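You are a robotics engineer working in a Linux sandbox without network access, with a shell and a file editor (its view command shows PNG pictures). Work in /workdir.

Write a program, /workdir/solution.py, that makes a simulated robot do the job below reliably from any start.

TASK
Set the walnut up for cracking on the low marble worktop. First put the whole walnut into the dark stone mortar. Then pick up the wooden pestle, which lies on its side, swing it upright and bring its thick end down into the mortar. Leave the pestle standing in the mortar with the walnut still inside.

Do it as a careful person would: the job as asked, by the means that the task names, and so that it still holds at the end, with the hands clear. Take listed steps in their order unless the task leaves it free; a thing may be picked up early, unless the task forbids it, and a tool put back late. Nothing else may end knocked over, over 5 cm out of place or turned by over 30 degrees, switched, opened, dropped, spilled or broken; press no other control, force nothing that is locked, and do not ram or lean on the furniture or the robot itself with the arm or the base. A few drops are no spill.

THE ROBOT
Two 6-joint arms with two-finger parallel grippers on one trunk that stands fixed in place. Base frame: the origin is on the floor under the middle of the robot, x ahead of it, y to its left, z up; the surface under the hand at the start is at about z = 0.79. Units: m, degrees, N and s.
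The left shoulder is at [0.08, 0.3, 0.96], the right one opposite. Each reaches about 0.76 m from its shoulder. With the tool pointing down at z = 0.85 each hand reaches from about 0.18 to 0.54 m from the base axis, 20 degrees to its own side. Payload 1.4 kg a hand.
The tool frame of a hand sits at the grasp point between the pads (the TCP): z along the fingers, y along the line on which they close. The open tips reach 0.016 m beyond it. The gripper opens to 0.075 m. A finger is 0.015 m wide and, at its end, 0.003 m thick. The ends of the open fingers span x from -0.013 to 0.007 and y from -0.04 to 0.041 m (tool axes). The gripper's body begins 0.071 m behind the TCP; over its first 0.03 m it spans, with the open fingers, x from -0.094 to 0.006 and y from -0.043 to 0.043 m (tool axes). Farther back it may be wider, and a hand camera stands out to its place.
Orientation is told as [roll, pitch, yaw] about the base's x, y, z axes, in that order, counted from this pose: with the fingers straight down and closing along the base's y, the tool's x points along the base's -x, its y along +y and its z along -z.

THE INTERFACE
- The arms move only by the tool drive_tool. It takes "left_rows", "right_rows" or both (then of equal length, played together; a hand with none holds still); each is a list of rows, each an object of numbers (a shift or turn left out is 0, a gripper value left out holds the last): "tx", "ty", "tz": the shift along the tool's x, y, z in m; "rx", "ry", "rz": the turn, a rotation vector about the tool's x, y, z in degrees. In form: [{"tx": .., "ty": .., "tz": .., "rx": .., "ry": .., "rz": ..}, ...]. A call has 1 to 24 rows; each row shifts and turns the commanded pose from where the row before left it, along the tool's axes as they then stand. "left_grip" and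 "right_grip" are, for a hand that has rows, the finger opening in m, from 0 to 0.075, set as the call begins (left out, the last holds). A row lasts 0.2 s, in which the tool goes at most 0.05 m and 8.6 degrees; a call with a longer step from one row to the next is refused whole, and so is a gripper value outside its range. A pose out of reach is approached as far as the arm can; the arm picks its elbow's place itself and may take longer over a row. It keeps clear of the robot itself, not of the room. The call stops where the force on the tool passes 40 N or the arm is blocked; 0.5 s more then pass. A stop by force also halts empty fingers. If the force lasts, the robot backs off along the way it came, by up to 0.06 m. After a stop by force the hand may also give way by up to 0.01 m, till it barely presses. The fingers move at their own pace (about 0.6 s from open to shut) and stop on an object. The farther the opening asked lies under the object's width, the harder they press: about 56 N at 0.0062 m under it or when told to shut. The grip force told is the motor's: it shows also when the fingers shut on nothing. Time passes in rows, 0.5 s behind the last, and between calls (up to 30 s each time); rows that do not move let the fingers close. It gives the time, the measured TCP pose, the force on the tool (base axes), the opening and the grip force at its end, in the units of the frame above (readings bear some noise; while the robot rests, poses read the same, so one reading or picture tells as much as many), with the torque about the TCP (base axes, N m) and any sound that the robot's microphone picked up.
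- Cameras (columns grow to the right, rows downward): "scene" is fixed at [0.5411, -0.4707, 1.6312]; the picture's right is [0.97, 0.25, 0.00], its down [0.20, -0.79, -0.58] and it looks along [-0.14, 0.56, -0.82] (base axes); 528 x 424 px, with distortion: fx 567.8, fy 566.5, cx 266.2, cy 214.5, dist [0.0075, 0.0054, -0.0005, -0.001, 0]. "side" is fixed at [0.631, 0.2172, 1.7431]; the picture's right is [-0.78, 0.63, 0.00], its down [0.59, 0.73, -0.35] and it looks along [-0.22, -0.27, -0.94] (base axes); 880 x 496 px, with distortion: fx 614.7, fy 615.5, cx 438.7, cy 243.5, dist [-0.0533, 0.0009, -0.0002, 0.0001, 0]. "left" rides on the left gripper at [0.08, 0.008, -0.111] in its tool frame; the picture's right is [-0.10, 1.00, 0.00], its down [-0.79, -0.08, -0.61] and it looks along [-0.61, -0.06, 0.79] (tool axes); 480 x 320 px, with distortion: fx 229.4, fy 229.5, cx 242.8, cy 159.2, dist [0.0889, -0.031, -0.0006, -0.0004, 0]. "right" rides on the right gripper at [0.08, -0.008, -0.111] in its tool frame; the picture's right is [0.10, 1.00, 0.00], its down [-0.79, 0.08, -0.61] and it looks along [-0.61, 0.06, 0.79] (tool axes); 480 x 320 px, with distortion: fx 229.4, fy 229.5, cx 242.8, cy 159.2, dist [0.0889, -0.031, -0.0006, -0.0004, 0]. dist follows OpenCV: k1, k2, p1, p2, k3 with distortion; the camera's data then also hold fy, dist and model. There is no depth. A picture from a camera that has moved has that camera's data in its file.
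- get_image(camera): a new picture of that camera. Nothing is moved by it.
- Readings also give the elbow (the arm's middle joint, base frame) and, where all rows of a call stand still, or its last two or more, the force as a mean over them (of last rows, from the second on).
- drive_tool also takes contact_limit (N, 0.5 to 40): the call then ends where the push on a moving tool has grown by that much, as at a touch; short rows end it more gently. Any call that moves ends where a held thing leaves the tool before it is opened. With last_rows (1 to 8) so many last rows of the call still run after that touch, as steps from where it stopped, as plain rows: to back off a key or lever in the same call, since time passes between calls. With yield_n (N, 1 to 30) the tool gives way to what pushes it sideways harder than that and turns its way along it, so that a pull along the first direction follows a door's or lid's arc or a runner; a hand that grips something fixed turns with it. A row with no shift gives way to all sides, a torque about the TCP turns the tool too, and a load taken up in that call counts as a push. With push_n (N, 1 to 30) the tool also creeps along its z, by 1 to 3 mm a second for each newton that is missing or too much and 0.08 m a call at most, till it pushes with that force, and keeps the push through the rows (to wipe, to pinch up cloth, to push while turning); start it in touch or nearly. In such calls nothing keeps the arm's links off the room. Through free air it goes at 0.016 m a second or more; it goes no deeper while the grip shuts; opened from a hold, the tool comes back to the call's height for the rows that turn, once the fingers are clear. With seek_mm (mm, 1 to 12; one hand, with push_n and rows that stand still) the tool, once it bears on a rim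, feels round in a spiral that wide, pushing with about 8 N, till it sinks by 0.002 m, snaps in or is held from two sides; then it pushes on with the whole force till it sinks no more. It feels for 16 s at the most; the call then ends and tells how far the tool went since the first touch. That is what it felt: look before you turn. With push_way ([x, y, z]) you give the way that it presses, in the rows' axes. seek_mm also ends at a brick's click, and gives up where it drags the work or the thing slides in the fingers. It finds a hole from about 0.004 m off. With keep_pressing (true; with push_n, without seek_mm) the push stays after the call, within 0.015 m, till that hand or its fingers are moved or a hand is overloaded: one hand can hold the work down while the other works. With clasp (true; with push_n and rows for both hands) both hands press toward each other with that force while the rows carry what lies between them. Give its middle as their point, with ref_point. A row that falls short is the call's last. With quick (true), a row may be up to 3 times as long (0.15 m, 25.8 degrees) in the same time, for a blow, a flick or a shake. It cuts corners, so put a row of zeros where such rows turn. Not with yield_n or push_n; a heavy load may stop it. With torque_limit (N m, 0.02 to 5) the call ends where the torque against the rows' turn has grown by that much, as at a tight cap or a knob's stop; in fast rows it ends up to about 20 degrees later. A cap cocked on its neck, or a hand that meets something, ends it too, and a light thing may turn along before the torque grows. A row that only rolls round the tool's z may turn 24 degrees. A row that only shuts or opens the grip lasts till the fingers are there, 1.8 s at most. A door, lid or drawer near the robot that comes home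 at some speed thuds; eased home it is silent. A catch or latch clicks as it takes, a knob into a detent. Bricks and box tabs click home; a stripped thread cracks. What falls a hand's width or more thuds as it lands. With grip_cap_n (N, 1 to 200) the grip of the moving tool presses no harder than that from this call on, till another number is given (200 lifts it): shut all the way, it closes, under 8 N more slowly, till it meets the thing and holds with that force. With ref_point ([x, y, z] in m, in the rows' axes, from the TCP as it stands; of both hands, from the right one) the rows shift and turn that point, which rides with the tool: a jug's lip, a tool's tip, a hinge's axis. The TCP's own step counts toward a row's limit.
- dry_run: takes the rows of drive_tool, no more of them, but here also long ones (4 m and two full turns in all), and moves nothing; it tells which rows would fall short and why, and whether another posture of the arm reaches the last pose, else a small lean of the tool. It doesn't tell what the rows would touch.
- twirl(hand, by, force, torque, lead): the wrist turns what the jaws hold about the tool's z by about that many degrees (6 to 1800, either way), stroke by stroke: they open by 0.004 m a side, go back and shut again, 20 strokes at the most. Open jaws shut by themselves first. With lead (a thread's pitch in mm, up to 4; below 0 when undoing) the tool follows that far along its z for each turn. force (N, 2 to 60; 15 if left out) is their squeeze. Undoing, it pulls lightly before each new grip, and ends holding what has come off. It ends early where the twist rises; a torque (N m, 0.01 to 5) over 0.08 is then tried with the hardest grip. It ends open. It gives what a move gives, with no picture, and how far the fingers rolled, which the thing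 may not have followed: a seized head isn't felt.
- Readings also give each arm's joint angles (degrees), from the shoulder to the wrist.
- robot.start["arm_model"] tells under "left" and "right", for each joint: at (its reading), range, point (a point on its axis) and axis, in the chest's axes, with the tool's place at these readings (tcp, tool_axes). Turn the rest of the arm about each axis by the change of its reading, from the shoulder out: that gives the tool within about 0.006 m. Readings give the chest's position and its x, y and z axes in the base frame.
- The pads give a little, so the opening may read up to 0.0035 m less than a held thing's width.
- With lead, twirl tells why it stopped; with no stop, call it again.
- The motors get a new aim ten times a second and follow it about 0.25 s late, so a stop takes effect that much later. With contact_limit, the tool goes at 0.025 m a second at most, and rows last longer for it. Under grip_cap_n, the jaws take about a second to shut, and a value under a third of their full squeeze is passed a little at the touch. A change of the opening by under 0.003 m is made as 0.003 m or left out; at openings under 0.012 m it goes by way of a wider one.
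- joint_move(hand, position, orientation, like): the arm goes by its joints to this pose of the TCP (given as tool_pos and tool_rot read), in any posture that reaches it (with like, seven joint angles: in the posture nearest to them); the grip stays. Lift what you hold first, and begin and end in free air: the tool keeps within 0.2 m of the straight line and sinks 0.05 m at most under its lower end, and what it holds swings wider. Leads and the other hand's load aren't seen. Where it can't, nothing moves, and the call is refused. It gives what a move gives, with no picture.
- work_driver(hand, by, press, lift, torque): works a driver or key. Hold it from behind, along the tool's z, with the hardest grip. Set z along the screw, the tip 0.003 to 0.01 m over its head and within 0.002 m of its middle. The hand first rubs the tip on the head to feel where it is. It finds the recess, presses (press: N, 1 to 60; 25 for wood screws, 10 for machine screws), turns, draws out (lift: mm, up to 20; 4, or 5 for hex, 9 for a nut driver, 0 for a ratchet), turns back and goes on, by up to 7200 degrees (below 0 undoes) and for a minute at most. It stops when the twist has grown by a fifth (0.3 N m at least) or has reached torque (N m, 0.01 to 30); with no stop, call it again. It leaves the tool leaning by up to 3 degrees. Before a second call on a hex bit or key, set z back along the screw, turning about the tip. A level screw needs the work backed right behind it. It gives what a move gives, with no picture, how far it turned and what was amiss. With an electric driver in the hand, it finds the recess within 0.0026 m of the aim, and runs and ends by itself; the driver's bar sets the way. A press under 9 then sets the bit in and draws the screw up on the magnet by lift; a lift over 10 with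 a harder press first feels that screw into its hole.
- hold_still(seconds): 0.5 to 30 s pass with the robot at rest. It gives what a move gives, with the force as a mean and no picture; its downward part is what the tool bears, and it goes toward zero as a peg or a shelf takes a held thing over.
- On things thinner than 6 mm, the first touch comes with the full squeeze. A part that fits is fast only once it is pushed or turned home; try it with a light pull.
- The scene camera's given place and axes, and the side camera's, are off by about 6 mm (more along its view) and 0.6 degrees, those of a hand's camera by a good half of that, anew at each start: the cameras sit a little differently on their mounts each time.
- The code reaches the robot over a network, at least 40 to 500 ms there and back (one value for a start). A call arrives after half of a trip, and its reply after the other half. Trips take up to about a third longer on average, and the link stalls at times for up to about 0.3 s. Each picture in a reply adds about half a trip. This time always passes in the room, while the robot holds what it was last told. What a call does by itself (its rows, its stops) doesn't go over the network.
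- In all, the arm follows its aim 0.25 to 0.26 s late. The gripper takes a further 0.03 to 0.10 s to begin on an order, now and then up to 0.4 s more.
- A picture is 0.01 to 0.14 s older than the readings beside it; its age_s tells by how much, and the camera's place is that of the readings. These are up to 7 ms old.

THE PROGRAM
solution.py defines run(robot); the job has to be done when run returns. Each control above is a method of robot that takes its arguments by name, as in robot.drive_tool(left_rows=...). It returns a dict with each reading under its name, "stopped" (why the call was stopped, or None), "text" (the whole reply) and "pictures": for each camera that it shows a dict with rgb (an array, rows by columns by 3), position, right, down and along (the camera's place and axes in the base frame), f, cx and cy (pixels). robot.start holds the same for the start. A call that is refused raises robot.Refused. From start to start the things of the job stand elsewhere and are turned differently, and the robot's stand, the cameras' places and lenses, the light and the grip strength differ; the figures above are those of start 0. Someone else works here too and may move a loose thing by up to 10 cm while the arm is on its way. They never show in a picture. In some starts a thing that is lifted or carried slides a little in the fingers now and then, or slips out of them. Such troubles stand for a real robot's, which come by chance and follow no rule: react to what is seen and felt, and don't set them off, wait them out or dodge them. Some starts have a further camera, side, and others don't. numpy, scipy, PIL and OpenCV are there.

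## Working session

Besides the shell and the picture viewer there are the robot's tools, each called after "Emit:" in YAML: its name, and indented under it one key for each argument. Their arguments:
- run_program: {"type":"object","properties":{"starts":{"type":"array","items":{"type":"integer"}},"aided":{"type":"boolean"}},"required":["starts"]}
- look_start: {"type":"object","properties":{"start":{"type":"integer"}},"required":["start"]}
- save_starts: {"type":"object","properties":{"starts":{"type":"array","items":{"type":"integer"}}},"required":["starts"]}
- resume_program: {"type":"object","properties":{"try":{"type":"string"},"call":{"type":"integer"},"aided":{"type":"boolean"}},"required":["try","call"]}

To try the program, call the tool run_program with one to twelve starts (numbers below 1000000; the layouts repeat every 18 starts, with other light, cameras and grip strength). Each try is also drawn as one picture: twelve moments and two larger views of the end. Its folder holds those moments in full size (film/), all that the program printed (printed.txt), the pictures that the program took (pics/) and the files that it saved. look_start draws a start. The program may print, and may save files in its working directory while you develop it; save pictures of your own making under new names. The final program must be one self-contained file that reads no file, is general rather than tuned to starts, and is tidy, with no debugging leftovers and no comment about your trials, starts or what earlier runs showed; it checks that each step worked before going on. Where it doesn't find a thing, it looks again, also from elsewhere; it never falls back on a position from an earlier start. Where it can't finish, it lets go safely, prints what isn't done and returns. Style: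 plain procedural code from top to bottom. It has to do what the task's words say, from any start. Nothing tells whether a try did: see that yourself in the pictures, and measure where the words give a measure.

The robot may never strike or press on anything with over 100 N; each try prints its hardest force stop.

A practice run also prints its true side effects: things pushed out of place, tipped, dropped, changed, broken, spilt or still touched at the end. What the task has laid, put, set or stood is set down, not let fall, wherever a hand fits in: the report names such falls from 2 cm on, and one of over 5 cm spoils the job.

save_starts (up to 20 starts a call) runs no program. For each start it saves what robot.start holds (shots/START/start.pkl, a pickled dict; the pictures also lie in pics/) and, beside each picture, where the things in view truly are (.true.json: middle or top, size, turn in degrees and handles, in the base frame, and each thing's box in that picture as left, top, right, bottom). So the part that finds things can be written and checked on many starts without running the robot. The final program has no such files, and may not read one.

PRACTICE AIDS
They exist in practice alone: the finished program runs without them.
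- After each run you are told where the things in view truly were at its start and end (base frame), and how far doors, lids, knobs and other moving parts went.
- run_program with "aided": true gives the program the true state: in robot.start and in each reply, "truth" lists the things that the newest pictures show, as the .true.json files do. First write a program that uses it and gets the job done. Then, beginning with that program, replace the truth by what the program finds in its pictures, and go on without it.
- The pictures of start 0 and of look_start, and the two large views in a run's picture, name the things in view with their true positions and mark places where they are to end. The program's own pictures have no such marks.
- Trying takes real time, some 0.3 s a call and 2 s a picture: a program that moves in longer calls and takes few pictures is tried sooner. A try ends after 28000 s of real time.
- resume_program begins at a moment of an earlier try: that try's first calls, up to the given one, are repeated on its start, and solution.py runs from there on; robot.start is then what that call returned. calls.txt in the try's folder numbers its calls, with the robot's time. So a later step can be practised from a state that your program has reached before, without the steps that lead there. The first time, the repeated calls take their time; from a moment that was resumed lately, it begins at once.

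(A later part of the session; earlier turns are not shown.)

View /workdir/runs/032_start2/film.png

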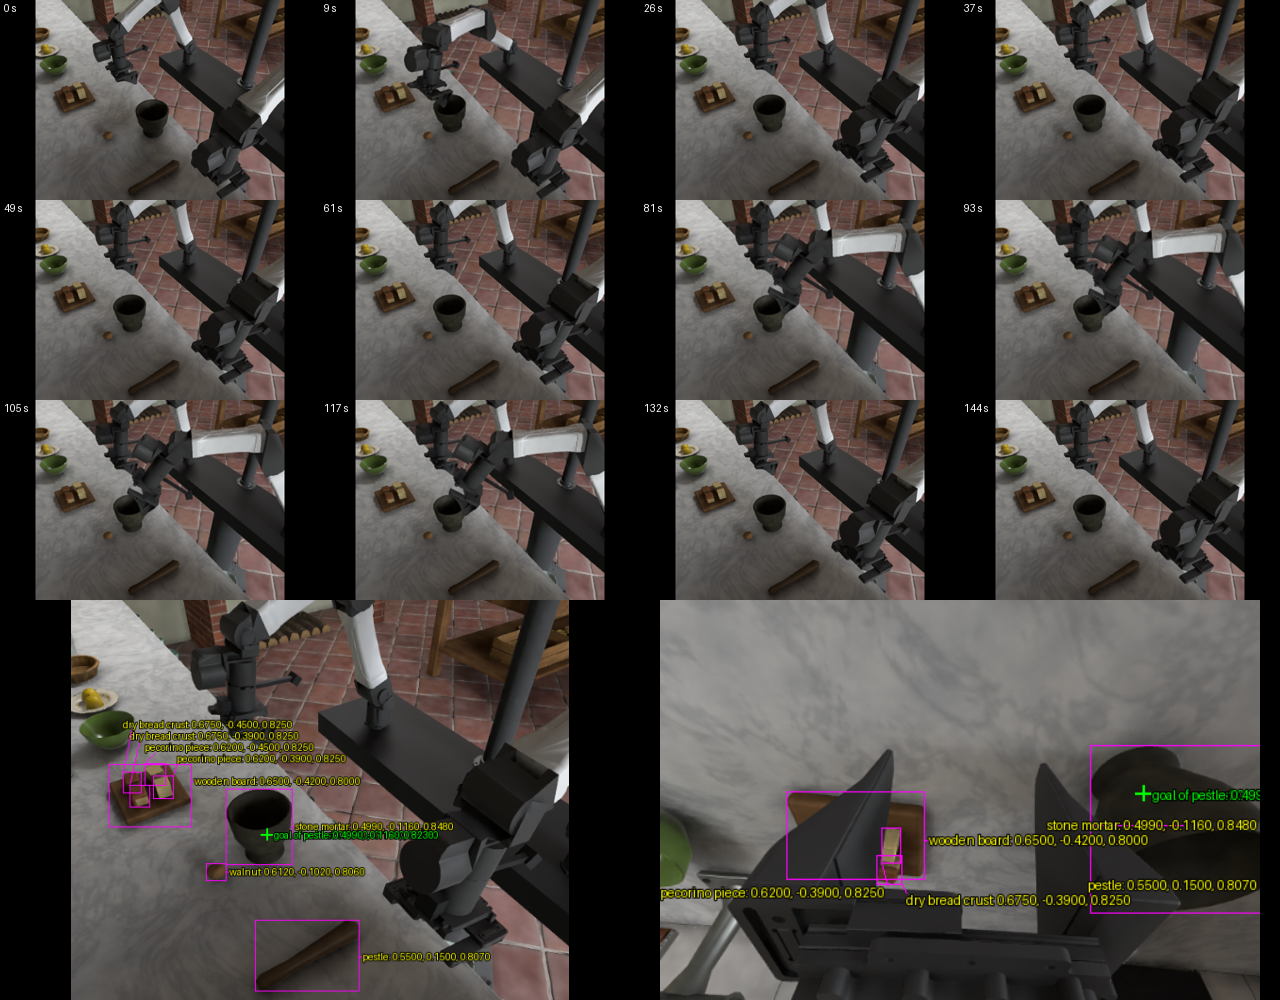

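```bash
cd /workdir && cp dev/final_v8.py solution.py && ls && wc -l src/*.py && cat src/a_head.py src/c_plan.py
```

```text
dev
pics
runs
shots
solution.py
src
src_v1
src_v2
src_v3
src_v4
src_v5
src_v6
src_v7
src_v8
start0
  247 src/a_head.py
  409 src/b_vision.py
  255 src/c_plan.py
  105 src/d_move.py
  491 src/e_steps.py
 1507 total
"""Put the walnut into the mortar, then stand the pestle in it, thick end down.

Things are found by their colour and outline, first in the fixed cameras and then
closely in the camera of the working hand.  Hand poses are chosen by searching for
reach and clearance.  Lengths are in m, angles in degrees, forces in N.
"""
import contextlib
import itertools
from types import SimpleNamespace

import cv2
import numpy as np
from scipy.ndimage import map_coordinates
from scipy.spatial import cKDTree
from scipy.spatial.transform import Rotation

HANDS = ("left", "right")
UP = np.array([0.0, 0.0, 1.0])
TOOL_DOWN = np.diag([-1.0, 1.0, -1.0])
TOP = 0.79                      # height of the worktop
OPEN = 0.075                    # widest finger opening

# Round things as (place along the axis, radius), the pestle from its thick end.
MORTAR = np.array([(0, .0414), (.008, .041), (.022, .035), (.035, .042), (.066, .058), (.11, .063), (.116, .0615)])
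MORTAR_HOLLOW = np.array([(.116, .055), (.07, .050), (.045, .036), (.0305, .026), (.0305, 0)])
PESTLE = np.array([(0, .008), (.013, .018), (.045, .0145), (.128, .010), (.183, .0128), (.195, .006)])
WALNUT = np.array([(.0185 * (1 - np.cos(a)), .0148 * np.sin(a) ** 0.82) for a in np.linspace(0.15, np.pi - 0.15, 11)])
PROFILES = {"mortar": MORTAR, "pestle": PESTLE, "walnut": WALNUT}
MIDDLE = {"mortar": 0.058, "pestle": 0.0975, "walnut": 0.0185}      # along the axis
REST_HEIGHT = {"mortar": 0.058, "pestle": 0.0165, "walnut": 0.0155}  # of the middle
# Corners of a finger's outline in its camera, from the outer side round the tip, off the pad's face.
FINGER_EDGE = np.array([(.006, .0218, -.045), (.004, .0088, -.0083), (.0064, .0027, .0146), (.0064, 0, .0146),
                        (-.0036, 0, .0146), (-.0325, 0, -.016)])
RIM = TOP + MORTAR[-1, 0]
FLOOR = TOP + MORTAR_HOLLOW[-1, 0]
WAIST = 0.128                   # the pestle's thinnest place

PAD = np.array([-0.001, 0.0, 0.006])            # between the pads, in tool axes
EYE = np.array([0.08, 0.0, -0.111])             # the hand's camera, in tool axes
OPENING = {"walnut": 0.065, "pestle": 0.06}
NARROWEST = {"walnut": 0.0265, "pestle": 0.016}  # the least opening read in a grip across the middle
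GRIP = 30
SAGS = (0.01, -0.005, 0.025)    # guesses at how much lower than read the held pestle hangs
LOOKOUTS = ((.5, -.15), (.5, .15), (.68, -.15), (.68, .15), (.55, -.4), (.5, .33))
# The pestle's way into the mortar: how far its foot is off the middle, how high over the floor, and its lean.
OVER, ENTERED, AT_WALL, DOWN, LEANED = (0.018, 0.135, 0), (0.02, 0.07, 0), (0.028, 0.04, 0), (0.017, 0, 0), (0.017, 0, 17)


class Trouble(Exception):
    """A step did not work."""


class Lost(Trouble):
    """A thing is nowhere to be seen."""


# ---------------------------------------------------------------- geometry

def unit(v):
    v = np.asarray(v, float)
    return v / np.maximum(np.linalg.norm(v, axis=-1, keepdims=True), 1e-12)


def turn(axis, degrees):
    return Rotation.from_rotvec(unit(axis) * np.radians(degrees)).as_matrix()


def angle_between(a, b):
    return float(np.degrees(np.arccos(np.clip(unit(a) @ unit(b), -1, 1))))


def heading(degrees):
    a = np.radians(degrees)
    return np.stack([np.cos(a), np.sin(a), np.zeros_like(a)], -1)


def aim(azimuth, pitch, roll=0.0):
    """Tool axes with the fingers raised by pitch from straight down towards azimuth."""
    angles = np.stack(np.broadcast_arrays(azimuth, np.negative(pitch), roll), -1)
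    return Rotation.from_euler("ZYZ", angles, degrees=True).as_matrix() @ TOOL_DOWN


def leaning(degrees, towards):
    """The upward direction, tipped by so many degrees towards a level direction."""
    a = np.radians(degrees)[..., None]
    return np.cos(a) * UP + np.sin(a) * towards


def combinations(*values):
    return np.array(list(itertools.product(*values)), float).T


def thing_at(name, middle, axis):
    return SimpleNamespace(name=name, middle=np.array(middle, float), axis=unit(axis), in_mortar=False, sightings={},
                           quality=0.0, seen=0.0, filled=0.0, apart=0.0)


def in_tool(thing, pos, axes):
    return thing_at(thing.name, axes.T @ (thing.middle - pos), axes.T @ thing.axis)


def in_room(load, pos, axes):
    return thing_at(load.name, pos + axes @ load.middle, axes @ load.axis)


def resting(name, x, y, yaw=0.0):
    axis = {"mortar": UP, "walnut": heading(yaw), "pestle": heading(yaw) - 0.03 * UP}[name]
    return thing_at(name, [x, y, TOP + REST_HEIGHT[name]], axis)


def along_axis(thing, place):
    """The point of a thing's axis at this place of its profile."""
    return thing.middle + np.multiply.outer(np.asarray(place) - MIDDLE[thing.name], thing.axis)


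def surface_rings(thing, count=48):
    profile = PROFILES[thing.name]
    place = np.unique(np.r_[profile[:, 0], np.arange(profile[0, 0], profile[-1, 0], 0.006)])
    radius = np.interp(place, *profile.T)
    u = unit(np.cross(thing.axis, np.eye(3)[np.abs(thing.axis).argmin()]))
    a = np.linspace(0, 2 * np.pi, count, endpoint=False)[:, None]
    circle = np.cos(a) * u + np.sin(a) * np.cross(thing.axis, u)
    return along_axis(thing, place)[:, None] + radius[:, None, None] * circle


# ---------------------------------------------------------------- the arms

def arm_geometry(start, hand):
    """Link lengths and joint ranges, from the robot's own description of the arm."""
    model = start["arm_model"][hand]
    point, tcp = np.array(model["point"]), np.array(model["tcp"])
    axes = np.array(model["tool_axes"]).T
    roll_axis, swing_axis = np.array(model["axis"][6]), np.array(model["axis"][5])
    wrist = point[5] + swing_axis * ((point[6] - point[5]) @ swing_axis)
    wrist_in_tool = axes.T @ (point[6] + roll_axis * ((wrist - point[6]) @ roll_axis) - tcp)
    upper, fore = point[3] - point[1], point[4] - point[3]
    crook = model["at"][3] - angle_between(upper, fore)
    ranges = np.array(model["range"])[[1, 3, 4, 5, 6]] - np.array([0, 0, 0, 90, 0])[:, None]
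    return SimpleNamespace(
        base=np.array(start["chest position"]) + [point[0, 0], point[0, 1], point[1, 2]],
        offset=np.linalg.norm((point[1] - point[0])[:2]), upper=np.linalg.norm(upper), fore=np.linalg.norm(fore),
        link=np.linalg.norm(wrist - point[4]), wrist=wrist_in_tool, crook=crook, ranges=ranges)


def inverse(arm, pos, axes):
    """Joint angles for tool poses, and how many degrees they stay inside the arm's limits."""
    wrist = pos + axes @ arm.wrist - arm.base
    azimuth = np.degrees(np.arctan2(wrist[..., 1], wrist[..., 0]))
    out, side = heading(azimuth), heading(azimuth + 90)
    x, y, z = axes[..., 0], axes[..., 1], axes[..., 2]
    pitch = np.arctan2((z * out).sum(-1), -z[..., 2])
    swing = np.degrees(np.arcsin(np.clip((z * side).sum(-1), -1, 1)))
    back = -np.cos(pitch)[..., None] * out - np.sin(pitch)[..., None] * UP
    roll = np.degrees(np.arctan2(-(back * y).sum(-1), (back * x).sum(-1)))
    far = np.hypot(wrist[..., 0], wrist[..., 1]) - arm.offset - arm.link * np.sin(pitch)
    high = wrist[..., 2] + arm.link * np.cos(pitch)
    span = np.hypot(far, high)
    bend = np.arccos(np.clip((span ** 2 - arm.upper ** 2 - arm.fore ** 2) / (2 * arm.upper * arm.fore), -1, 1))
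    shoulder = np.degrees(np.arctan2(far, high) - np.arctan2(arm.fore * np.sin(bend), arm.upper + arm.fore * np.cos(bend)))
    elbow = np.degrees(bend) + arm.crook
    joints = np.stack([azimuth, shoulder, elbow, 180 - np.degrees(pitch) - shoulder - elbow, swing, roll], -1)
    spare = np.minimum(joints[..., 1:] - arm.ranges[:, 0], arm.ranges[:, 1] - joints[..., 1:]).min(-1)
    return joints, np.minimum(spare, 1000 * (arm.upper + arm.fore - span))   # 1 mm of stretch counts as a degree


def forward(arm, joints):
    """Tool poses for joint angles, and balls (middle, radius) that cover the arm's links."""
    azimuth, shoulder, elbow, flex, swing, roll = np.moveaxis(joints, -1, 0)
    out = heading(azimuth)
    a = arm.base + arm.offset * out
    b = a + arm.upper * leaning(shoulder, out)
    c = b + arm.fore * leaning(shoulder + elbow - arm.crook, out)
    total = shoulder + elbow + flex
    wrist = c + arm.link * leaning(total, out)
    angles = np.stack([azimuth, total - 180, swing, -roll], -1).reshape(-1, 4)
    axes = (Rotation.from_euler("ZYX", angles[:, :3], degrees=True)
            * Rotation.from_euler("Z", angles[:, 3:], degrees=True)).as_matrix() @ TOOL_DOWN
    axes = axes.reshape(joints.shape[:-1] + (3, 3))
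    middles = [a + (b - a) * k / 5 for k in range(5)] + [b + (c - b) * k / 5 for k in range(6)]
    middles += [wrist, wrist + 0.05 * leaning(total - 90, out) - 0.02 * leaning(total, out)]
    return wrist - axes @ arm.wrist, axes, np.stack(middles, -2), np.full(len(middles), 0.045)


def finger_section(z, gap, side):
    """The four corners of a finger's cross-section at this place of the tool's z."""
    back = np.interp(z, [-.057, -.045, -.016, .016], [-.094, -.066, -.034, -.005])
    thick = np.interp(z, [-.057, -.045, -.008, .016], [.029, .022, .009, .003])
    return [(x, side * (gap / 2 + y), z) for x in (back, 0.007) for y in (0, thick)]


def hand_balls(hand, gap):
    """Points of the fingers and balls that cover the gripper and its camera, in tool axes."""
    points = []
    for z, side in itertools.product(np.r_[np.linspace(0.016, -0.057, 11), -0.071], (-1, 1)):
        _, back, _, front = np.array(finger_section(z, gap, side))
        points += [(*p, 0.0) for p in (back, (back + front) / 2, front)]
    points += [(x, y, -0.08, 0.012) for x in (-0.084, -0.044, -0.004) for y in (-0.036, 0, 0.036)]
    points += [(-0.044, 0, z, 0.032) for z in (-0.105, -0.135)]
    side = 0.008 if hand == "left" else -0.008
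    points += [(x, side, -0.114, 0.008) for x in np.arange(-0.01, 0.07, 0.015)] + [(0.086, side, -0.118, 0.019)]
    points = np.array(points)
    return points[:, :3], points[:, 3]


def mortar_field():
    """Signed distance to the mortar's wall on a millimetre grid of height and radius."""
    solid = np.zeros((400, 300), np.uint8)
    outline = np.vstack([[(0, 0)], MORTAR, MORTAR_HOLLOW])
    cv2.fillPoly(solid, [np.round(outline[:, ::-1] * 1000).astype(np.int32)], 1)
    outside = cv2.distanceTransform(1 - solid, cv2.DIST_L2, cv2.DIST_MASK_PRECISE)
    inside = cv2.distanceTransform(solid, cv2.DIST_L2, cv2.DIST_MASK_PRECISE)
    return (outside - inside) / 1000


MORTAR_FIELD = mortar_field()


def mortar_distance(mortar, points):
    radius = np.linalg.norm(points[..., :2] - mortar.middle[:2], axis=-1)
    row = np.clip(np.rint((points[..., 2] - TOP) * 1000), 0, 399).astype(int)
    return MORTAR_FIELD[row, np.clip(np.rint(radius * 1000), 0, 299).astype(int)]


def pestle_distance(pestle, points):
    place = np.clip((points - pestle.middle) @ pestle.axis + MIDDLE["pestle"], 0.01, 0.185)
    return np.linalg.norm(points - along_axis(pestle, place), axis=-1) - np.interp(place, *PESTLE.T)


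def tool_pose(job, hand):
    rotation = Rotation.from_euler("xyz", job.reading[hand + "_tool_rot"], degrees=True)
    return np.array(job.reading[hand + "_tool_pos"], float), rotation.as_matrix() @ TOOL_DOWN


def other(hand):
    return HANDS[hand == "left"]


def finger_gap(job, hand):
    return job.reading[hand + "_finger_gap"]


def robot_balls(job, hand):
    """Balls that cover one arm and its hand as they stand now."""
    pos, axes = tool_pose(job, hand)
    _, _, links, link_radii = forward(job.arms[hand], inverse(job.arms[hand], pos, axes)[0])
    points, radii = hand_balls(hand, finger_gap(job, hand))
    return np.vstack([links, pos + points @ axes.T]), np.r_[link_radii, radii]


# ---------------------------------------------------------------- choosing poses

NO_GRASP = (-np.inf, None, None)


def room_around(job, points, ignore=(), worktop=True):
    """Distance from points to the worktop, its surroundings and the things on it."""
    x, y, z = np.moveaxis(points, -1, 0)
    room = np.minimum(np.maximum(0.41 - y, z - TOP - 0.13), np.minimum(0.95 - x, np.maximum(x - 0.13, z - 1.0)))
    if worktop:
        room = np.minimum(room, z - TOP)
    for name, thing in job.things.items():
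        if name in ignore:
            continue
        if name == "mortar":
            room = np.minimum(room, mortar_distance(thing, points))
        elif name == "pestle":
            room = np.minimum(room, pestle_distance(thing, points))
        else:
            room = np.minimum(room, np.linalg.norm(points - thing.middle, axis=-1) - MIDDLE["walnut"])
    return room


def hand_room(job, hand, pos, axes, gap, ignore=(), tips_may_touch=False):
    """The least room that the hand and its arm have in each of these poses."""
    points, radii = hand_balls(hand, gap)
    placed = pos[..., None, :] + points @ np.swapaxes(axes, -1, -2)
    room = room_around(job, placed, ignore, worktop=False) - radii
    above = placed[..., 2] - TOP - radii
    room = np.minimum(room, np.where(tips_may_touch & (points[:, 2] > -0.035), 1.0, above)).min(-1)
    _, _, links, link_radii = forward(job.arms[hand], inverse(job.arms[hand], pos, axes)[0])
    room = np.minimum(room, (room_around(job, links[..., 7:, :], ignore) - link_radii[7:]).min(-1))
    idle, idle_radii = robot_balls(job, other(hand))
    mine = np.concatenate([links, placed[..., ::3, :]], -2)
    apart = cKDTree(idle).query(mine)
    return np.minimum(room, (apart[0] - idle_radii[apart[1]] - np.r_[link_radii, radii[::3]]).min(-1) - 0.015)


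def in_sight(job, pos, axes, point):
    """Whether the hand's camera sees a point past the mortar, in each of these poses."""
    if "mortar" not in job.things:
        return np.ones(pos.shape[:-1], bool)
    line = np.linspace(pos + axes @ EYE, point, 25)
    return mortar_distance(job.things["mortar"], line).min(0) > 0.012


def spare_reach(job, hand, pos, axes):
    return inverse(job.arms[hand], pos, axes)[1]


def bearing(job, hand, point):
    x, y = (point - job.arms[hand].base)[:2]
    return np.degrees(np.arctan2(y, x))


def raised(job, hand, pos, axes, height):
    """Poses lifted by the shoulder alone, which keeps them within reach."""
    joints = inverse(job.arms[hand], pos, axes)[0]
    joints[..., 1] -= np.degrees(height / np.linalg.norm(pos - job.arms[hand].base, axis=-1))
    return forward(job.arms[hand], joints)[:2]


def plan_view(job, hand, point, distance, slant=(0, 90)):
    """A pose above the mortar's height from which the hand's camera sees this point.

    Its view is so many degrees off the vertical as slant says, or as near to that as the arm gets.
    """
    rolls, sides = ((0, -60, 60, -108, 108), (0, -0.3, 0.3, -0.55, 0.55)) if slant[1] < 45 else ((0,), (0,))
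    distances = distance + np.array([0, 0.03, 0.06, 0.1, 0.15])
    swing, pitch, far, roll, side = combinations((-30, -15, 0, 15, 30), range(0, 71, 5), distances, rolls, sides)
    axes = aim(bearing(job, hand, point) + swing, pitch, roll)
    ray = np.einsum("nij,nj->ni", axes, unit(np.c_[np.full_like(side, -0.38), side, np.full_like(side, 0.92)]))
    pos = point - far[:, None] * ray - axes @ EYE
    cost = pitch + np.abs(swing) + np.abs(roll) / 2 + 20 * np.abs(side) + 300 * far
    cost += 200 * (point[2] < TOP + 0.02) * ~in_sight(job, pos, axes, point)
    off_vertical = np.degrees(np.arccos(-ray[:, 2]))
    cost += 12 * np.abs(off_vertical - np.clip(off_vertical, *slant))
    good = (spare_reach(job, hand, pos, axes) > 6) & (pos[:, 2] > RIM + 0.03)
    pos, axes, cost = pos[good], axes[good], cost[good]
    good = hand_room(job, hand, pos, axes, OPEN) > (0.06 if other(hand) in job.loads else 0.025)
    if not good.any():
        raise Trouble("the %s hand finds no place to look from" % hand)
    best = np.where(good, cost, np.inf).argmin()
    return pos[best], axes[best]


def grasp_position(point, axes):
    """Where the tool goes to take this point of a thing between its pads, the tips clear of the worktop."""
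    tips = np.array(finger_section(0.015, 0.05, 1) + finger_section(0.015, 0.05, -1))
    pos = point - axes @ PAD
    lowest = pos[..., 2] + (tips @ np.swapaxes(axes, -1, -2))[..., 2].min(-1)
    short = np.maximum(point[..., 2] - 0.0125 - lowest, 0) * (point[..., 2] < TOP + 0.04)
    return pos - (short / np.maximum(-axes[..., 2, 2], 0.5))[..., None] * axes[..., 2]


def approach_way(axes):
    """The way along which the open hand backs off from a grasp: rearwards and up, between its fingers' planes."""
    return unit(UP - axes[..., 1] * axes[..., 2:, 1] - axes[..., 2])


def rate_grasps(job, hand, name, points, axes):
    """Score grasps by their reach and their room on the way in; those that are not possible get minus infinity."""
    pos = grasp_position(points, axes)
    spare, room, seen = np.inf, np.inf, 0.0
    for back in (0.0, 0.025, 0.05):
        there = pos + back * approach_way(axes)
        seen += in_sight(job, there, axes, points) / 3
        spare = np.minimum(spare, spare_reach(job, hand, there, axes))
        room = np.minimum(room, hand_room(job, hand, there, axes, OPENING[name], ignore=(name,), tips_may_touch=True))
    score = np.minimum(spare, 12) / 12 + np.minimum(room, 0.025) / 0.012 + seen - 1
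    return np.where((spare > 3) & (room > 0.004), score, -np.inf)


def plan_walnut_grasp(job, hand):
    """The best grasp of the walnut, as (score, place on the walnut, tool axes)."""
    walnut = job.things["walnut"]
    swing, pitch, roll = combinations(range(-120, 121, 15), range(0, 61, 5), range(-105, 106, 15))
    axes = aim(bearing(job, hand, walnut.middle) + swing, pitch, roll)
    axes = axes[(np.abs(axes[:, 2, 1]) < 0.25) & (axes[:, 2, 0] < 0.3)]
    score = rate_grasps(job, hand, "walnut", walnut.middle, axes)
    twist = np.abs(inverse(job.arms[hand], walnut.middle, axes)[0][:, 4:]).sum(-1)
    askew, lengthwise = np.abs(axes[:, 2, 1]), np.abs(axes[:, :, 1] @ walnut.axis)
    score -= 2.0 * (1 + axes[:, 2, 2]) + 3 * askew + (askew > 0.14) + twist / 300 + 0.2 * lengthwise
    return score.max(), MIDDLE["walnut"], axes[score.argmax()]


def plan_walnut_release(job, hand, grip):
    """How the walnut, held at grip in the tool, gets deepest into the mortar.

    Gives the cost of that way (the lower the better), and the tool's place over the rim, its place at the end and its axes.
    """
    mortar = job.things["mortar"]
    azimuth = bearing(job, hand, mortar.middle)
    pitch, ahead, height = combinations(range(15, 86, 5), np.arange(-0.025, 0.021, 0.005),
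                                        np.arange(FLOOR + 0.02, RIM + 0.025, 0.004))
    axes = aim(azimuth, pitch)
    walnut = np.c_[np.tile(mortar.middle[:2], (len(pitch), 1)), height] + ahead[:, None] * heading(azimuth)
    pos, way = walnut - axes @ grip, approach_way(axes)
    over = pos + way * ((RIM + 0.04 - height) / way[:, 2])[:, None]
    room = hand_room(job, hand, pos, axes, 0.042)
    spare = np.minimum(spare_reach(job, hand, pos, axes), spare_reach(job, hand, over, axes))
    good = (mortar_distance(mortar, walnut) > 0.021) & (spare > 3) & (room > 0.0065)
    cost = height - 0.7 * np.minimum(room, 0.014) + 0.2 * np.abs(ahead) + 0.0015 * np.maximum(12 - spare, 0)
    cost = np.where(good, cost, np.inf)
    best = cost.argmin()
    DBG[:] = [float(x) for x in (height[best].round(3), pitch[best], ahead[best].round(3), room[best].round(3), spare[best].round())]  #dev
    return cost[best], over[best], pos[best], axes[best]


def holding(load, foot, axis, fingers):
    """Tool poses that hold a load with its lower end at foot and along axis, the fingers pointing as near as may be."""
    ahead = unit(UP - load.axis * load.axis[2])
    own = np.stack([load.axis, ahead, np.cross(load.axis, ahead)], -1)
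    fingers = unit(fingers - axis * (fingers * axis).sum(-1, keepdims=True))
    axis = np.broadcast_to(axis, fingers.shape)
    axes = np.stack([axis, fingers, np.cross(axis, fingers)], -1) @ own.T
    return foot - axes @ along_axis(load, 0.0), axes


def pestle_in_hand(place, tilt):
    """The pestle in tool axes, held at this place with the fingers tilted towards its thin end."""
    axis = leaning(90.0 - tilt, heading(180.0))
    return thing_at("pestle", PAD - (place - MIDDLE["pestle"]) * axis, axis)


def stand_pose(job, load, azimuth, side, stage):
    """The tool's pose at a stage of the pestle's way in, the fingers towards azimuth and the foot towards side."""
    offset, height, lean = stage
    foot = np.r_[job.things["mortar"].middle[:2], FLOOR + height] + offset * heading(side)
    return holding(load, foot, leaning(lean, heading(side)), heading(azimuth))


def plan_stand(job, hand, load, avoid=np.zeros(3)):
    """How best to stand the held pestle in the mortar, its foot away from avoid: (score, azimuth, side)."""
    towards = bearing(job, hand, job.things["mortar"].middle)
    swing, side = combinations(range(-60, 61, 15), range(-180, 180, 30))
    poses = [stand_pose(job, load, towards + swing, towards + side, stage) for stage in (OVER, AT_WALL, DOWN, LEANED)]
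    pos, axes = poses[-1]
    spare, room = np.inf, np.inf
    for pos, axes in poses + [(pos + 0.06 * approach_way(axes), axes)]:
        spare = np.minimum(spare, spare_reach(job, hand, pos, axes))
        room = np.minimum(room, hand_room(job, hand, pos, axes, 0.05, ignore=("pestle", "walnut")))
    score = np.minimum(spare, 20) / 16 + np.minimum(room, 0.025) / 0.012 - np.abs(swing) / 150
    score += 0.2 * np.abs(heading(side - swing)[:, 1]) - heading(towards + side) @ avoid
    score = np.where((spare > 3) & (room > 0.004), score, -np.inf)
    best = (score + np.minimum(spare, 35) / 25).argmax()       # the soft arm may need more reach than planned
    DBG[:] = [float(x) for x in (swing[best], side[best], spare[best].round(), room[best].round(3))]  #dev
    return score[best], towards + swing[best], towards + side[best]


def pestle_grasps(job, hand, places):
    """The possible grasps of the pestle, the best first, as (score, place on the pestle, tool axes)."""
    pestle = job.things["pestle"]
    if pestle.axis[2] > 0.4:
        place, tilt, swing = combinations(places, range(-30, 31, 10), range(-60, 61, 20))
        fingers = heading(bearing(job, hand, pestle.middle) + swing)
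        axes = np.array([holding(pestle_in_hand(*hold), pestle.middle, pestle.axis, way)[1]
                         for *hold, way in zip(place, tilt, fingers)])
    else:
        place, flip, tilt = combinations(places, (0, 180), range(-10, 51, 5))
        axes = aim(np.degrees(np.arctan2(pestle.axis[1], pestle.axis[0])) + flip, tilt)
    score = rate_grasps(job, hand, "pestle", along_axis(pestle, place), axes) - np.abs(tilt) / 60
    return [(score[k], place[k], axes[k]) for k in np.argsort(-score) if score[k] > -np.inf]


def plan_fetch(job, hand):
    """The best grasp for merely moving the pestle, near its middle if that can be had."""
    for places in ((0.09, 0.1, 0.115), (0.07, 0.14, 0.16), (0.05, 0.175)):
        grasps = pestle_grasps(job, hand, places)
        if grasps:
            return grasps[0]
    return NO_GRASP


def plan_pestle_grasp(job, hand):
    """The grasp from which the pestle is best stood in the mortar, as (score, place on the pestle, tool axes)."""
    pestle, best = job.things["pestle"], NO_GRASP
    for score, place, axes in pestle_grasps(job, hand, (0.14, 0.16) if pestle.in_mortar else (WAIST, 0.14))[:16]:
        load = in_tool(pestle, grasp_position(along_axis(pestle, place), axes), axes)
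        score += plan_stand(job, hand, load)[0] - 15 * (place - WAIST)
        if score > best[0]:
            best = (score, place, axes)
    return best


def plan_rest(job, hand, load, taker):
    """The tool's pose for laying its load on bare worktop, where the taker can grasp it from straight above."""
    x, y, yaw = combinations(np.arange(0.42, 0.59, 0.02), np.arange(-0.22, 0.35, 0.02), range(-180, 180, 15))
    place = WAIST if load.name == "pestle" else MIDDLE["walnut"]
    point = np.c_[x, y, np.full_like(x, TOP + 0.0155)]
    axis = unit(heading(yaw) - 0.03 * UP)
    line = point[:, None] + (np.linspace(0, 2 * MIDDLE[load.name], 8) - place)[:, None] * axis[:, None]
    pos, axes = holding(load, line[:, 0], axis, -UP)
    good = (line[..., 0].min(1) > 0.40) & (room_around(job, line, worktop=False).min(1) > 0.05)
    good &= (spare_reach(job, hand, pos, axes) > 3) & (spare_reach(job, taker, point, aim(yaw, 20)) > 3)
    point, yaw, line, pos, axes = point[good], yaw[good], line[good], pos[good], axes[good]
    bare = cv2.blur(job.bare.astype(np.float32), (21, 21))
    cells = (line[..., 1::-1] - [GRID_Y[0, 0], GRID_X[0, 0]]) / CELL
    again = np.max([rate_grasps(job, taker, load.name, point, aim(yaw, tilt)) - (tilt + 5) / 20 for tilt in (-5, 3, 20)], 0)
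    here, here_axes = tool_pose(job, hand)
    score = rate_grasps(job, hand, load.name, pos + axes @ PAD + 0.012 * UP, axes) + again + 2 * sample(bare, cells).min(1)
    score -= 2 * np.linalg.norm(pos - here, axis=-1) + 0.3 * (1 - axes[:, :, 1] @ here_axes[:, 1])
    if not np.isfinite(score).any():
        raise Trouble("there is no free place for the %s" % load.name)
    best = score.argmax()
    DBG[:] = [point[best].round(2).tolist(), float(yaw[best]), again[best].round(2), sample(bare, cells).min(1)[best].round(2)]  #dev
    return pos[best], axes[best]


def walnut_prospects(job, hand):
    """How well a hand can take the walnut and get it into the mortar; minus infinity if it cannot."""
    return plan_walnut_grasp(job, hand)[0] - 50 * plan_walnut_release(job, hand, PAD)[0]
DBG = []  #dev
```

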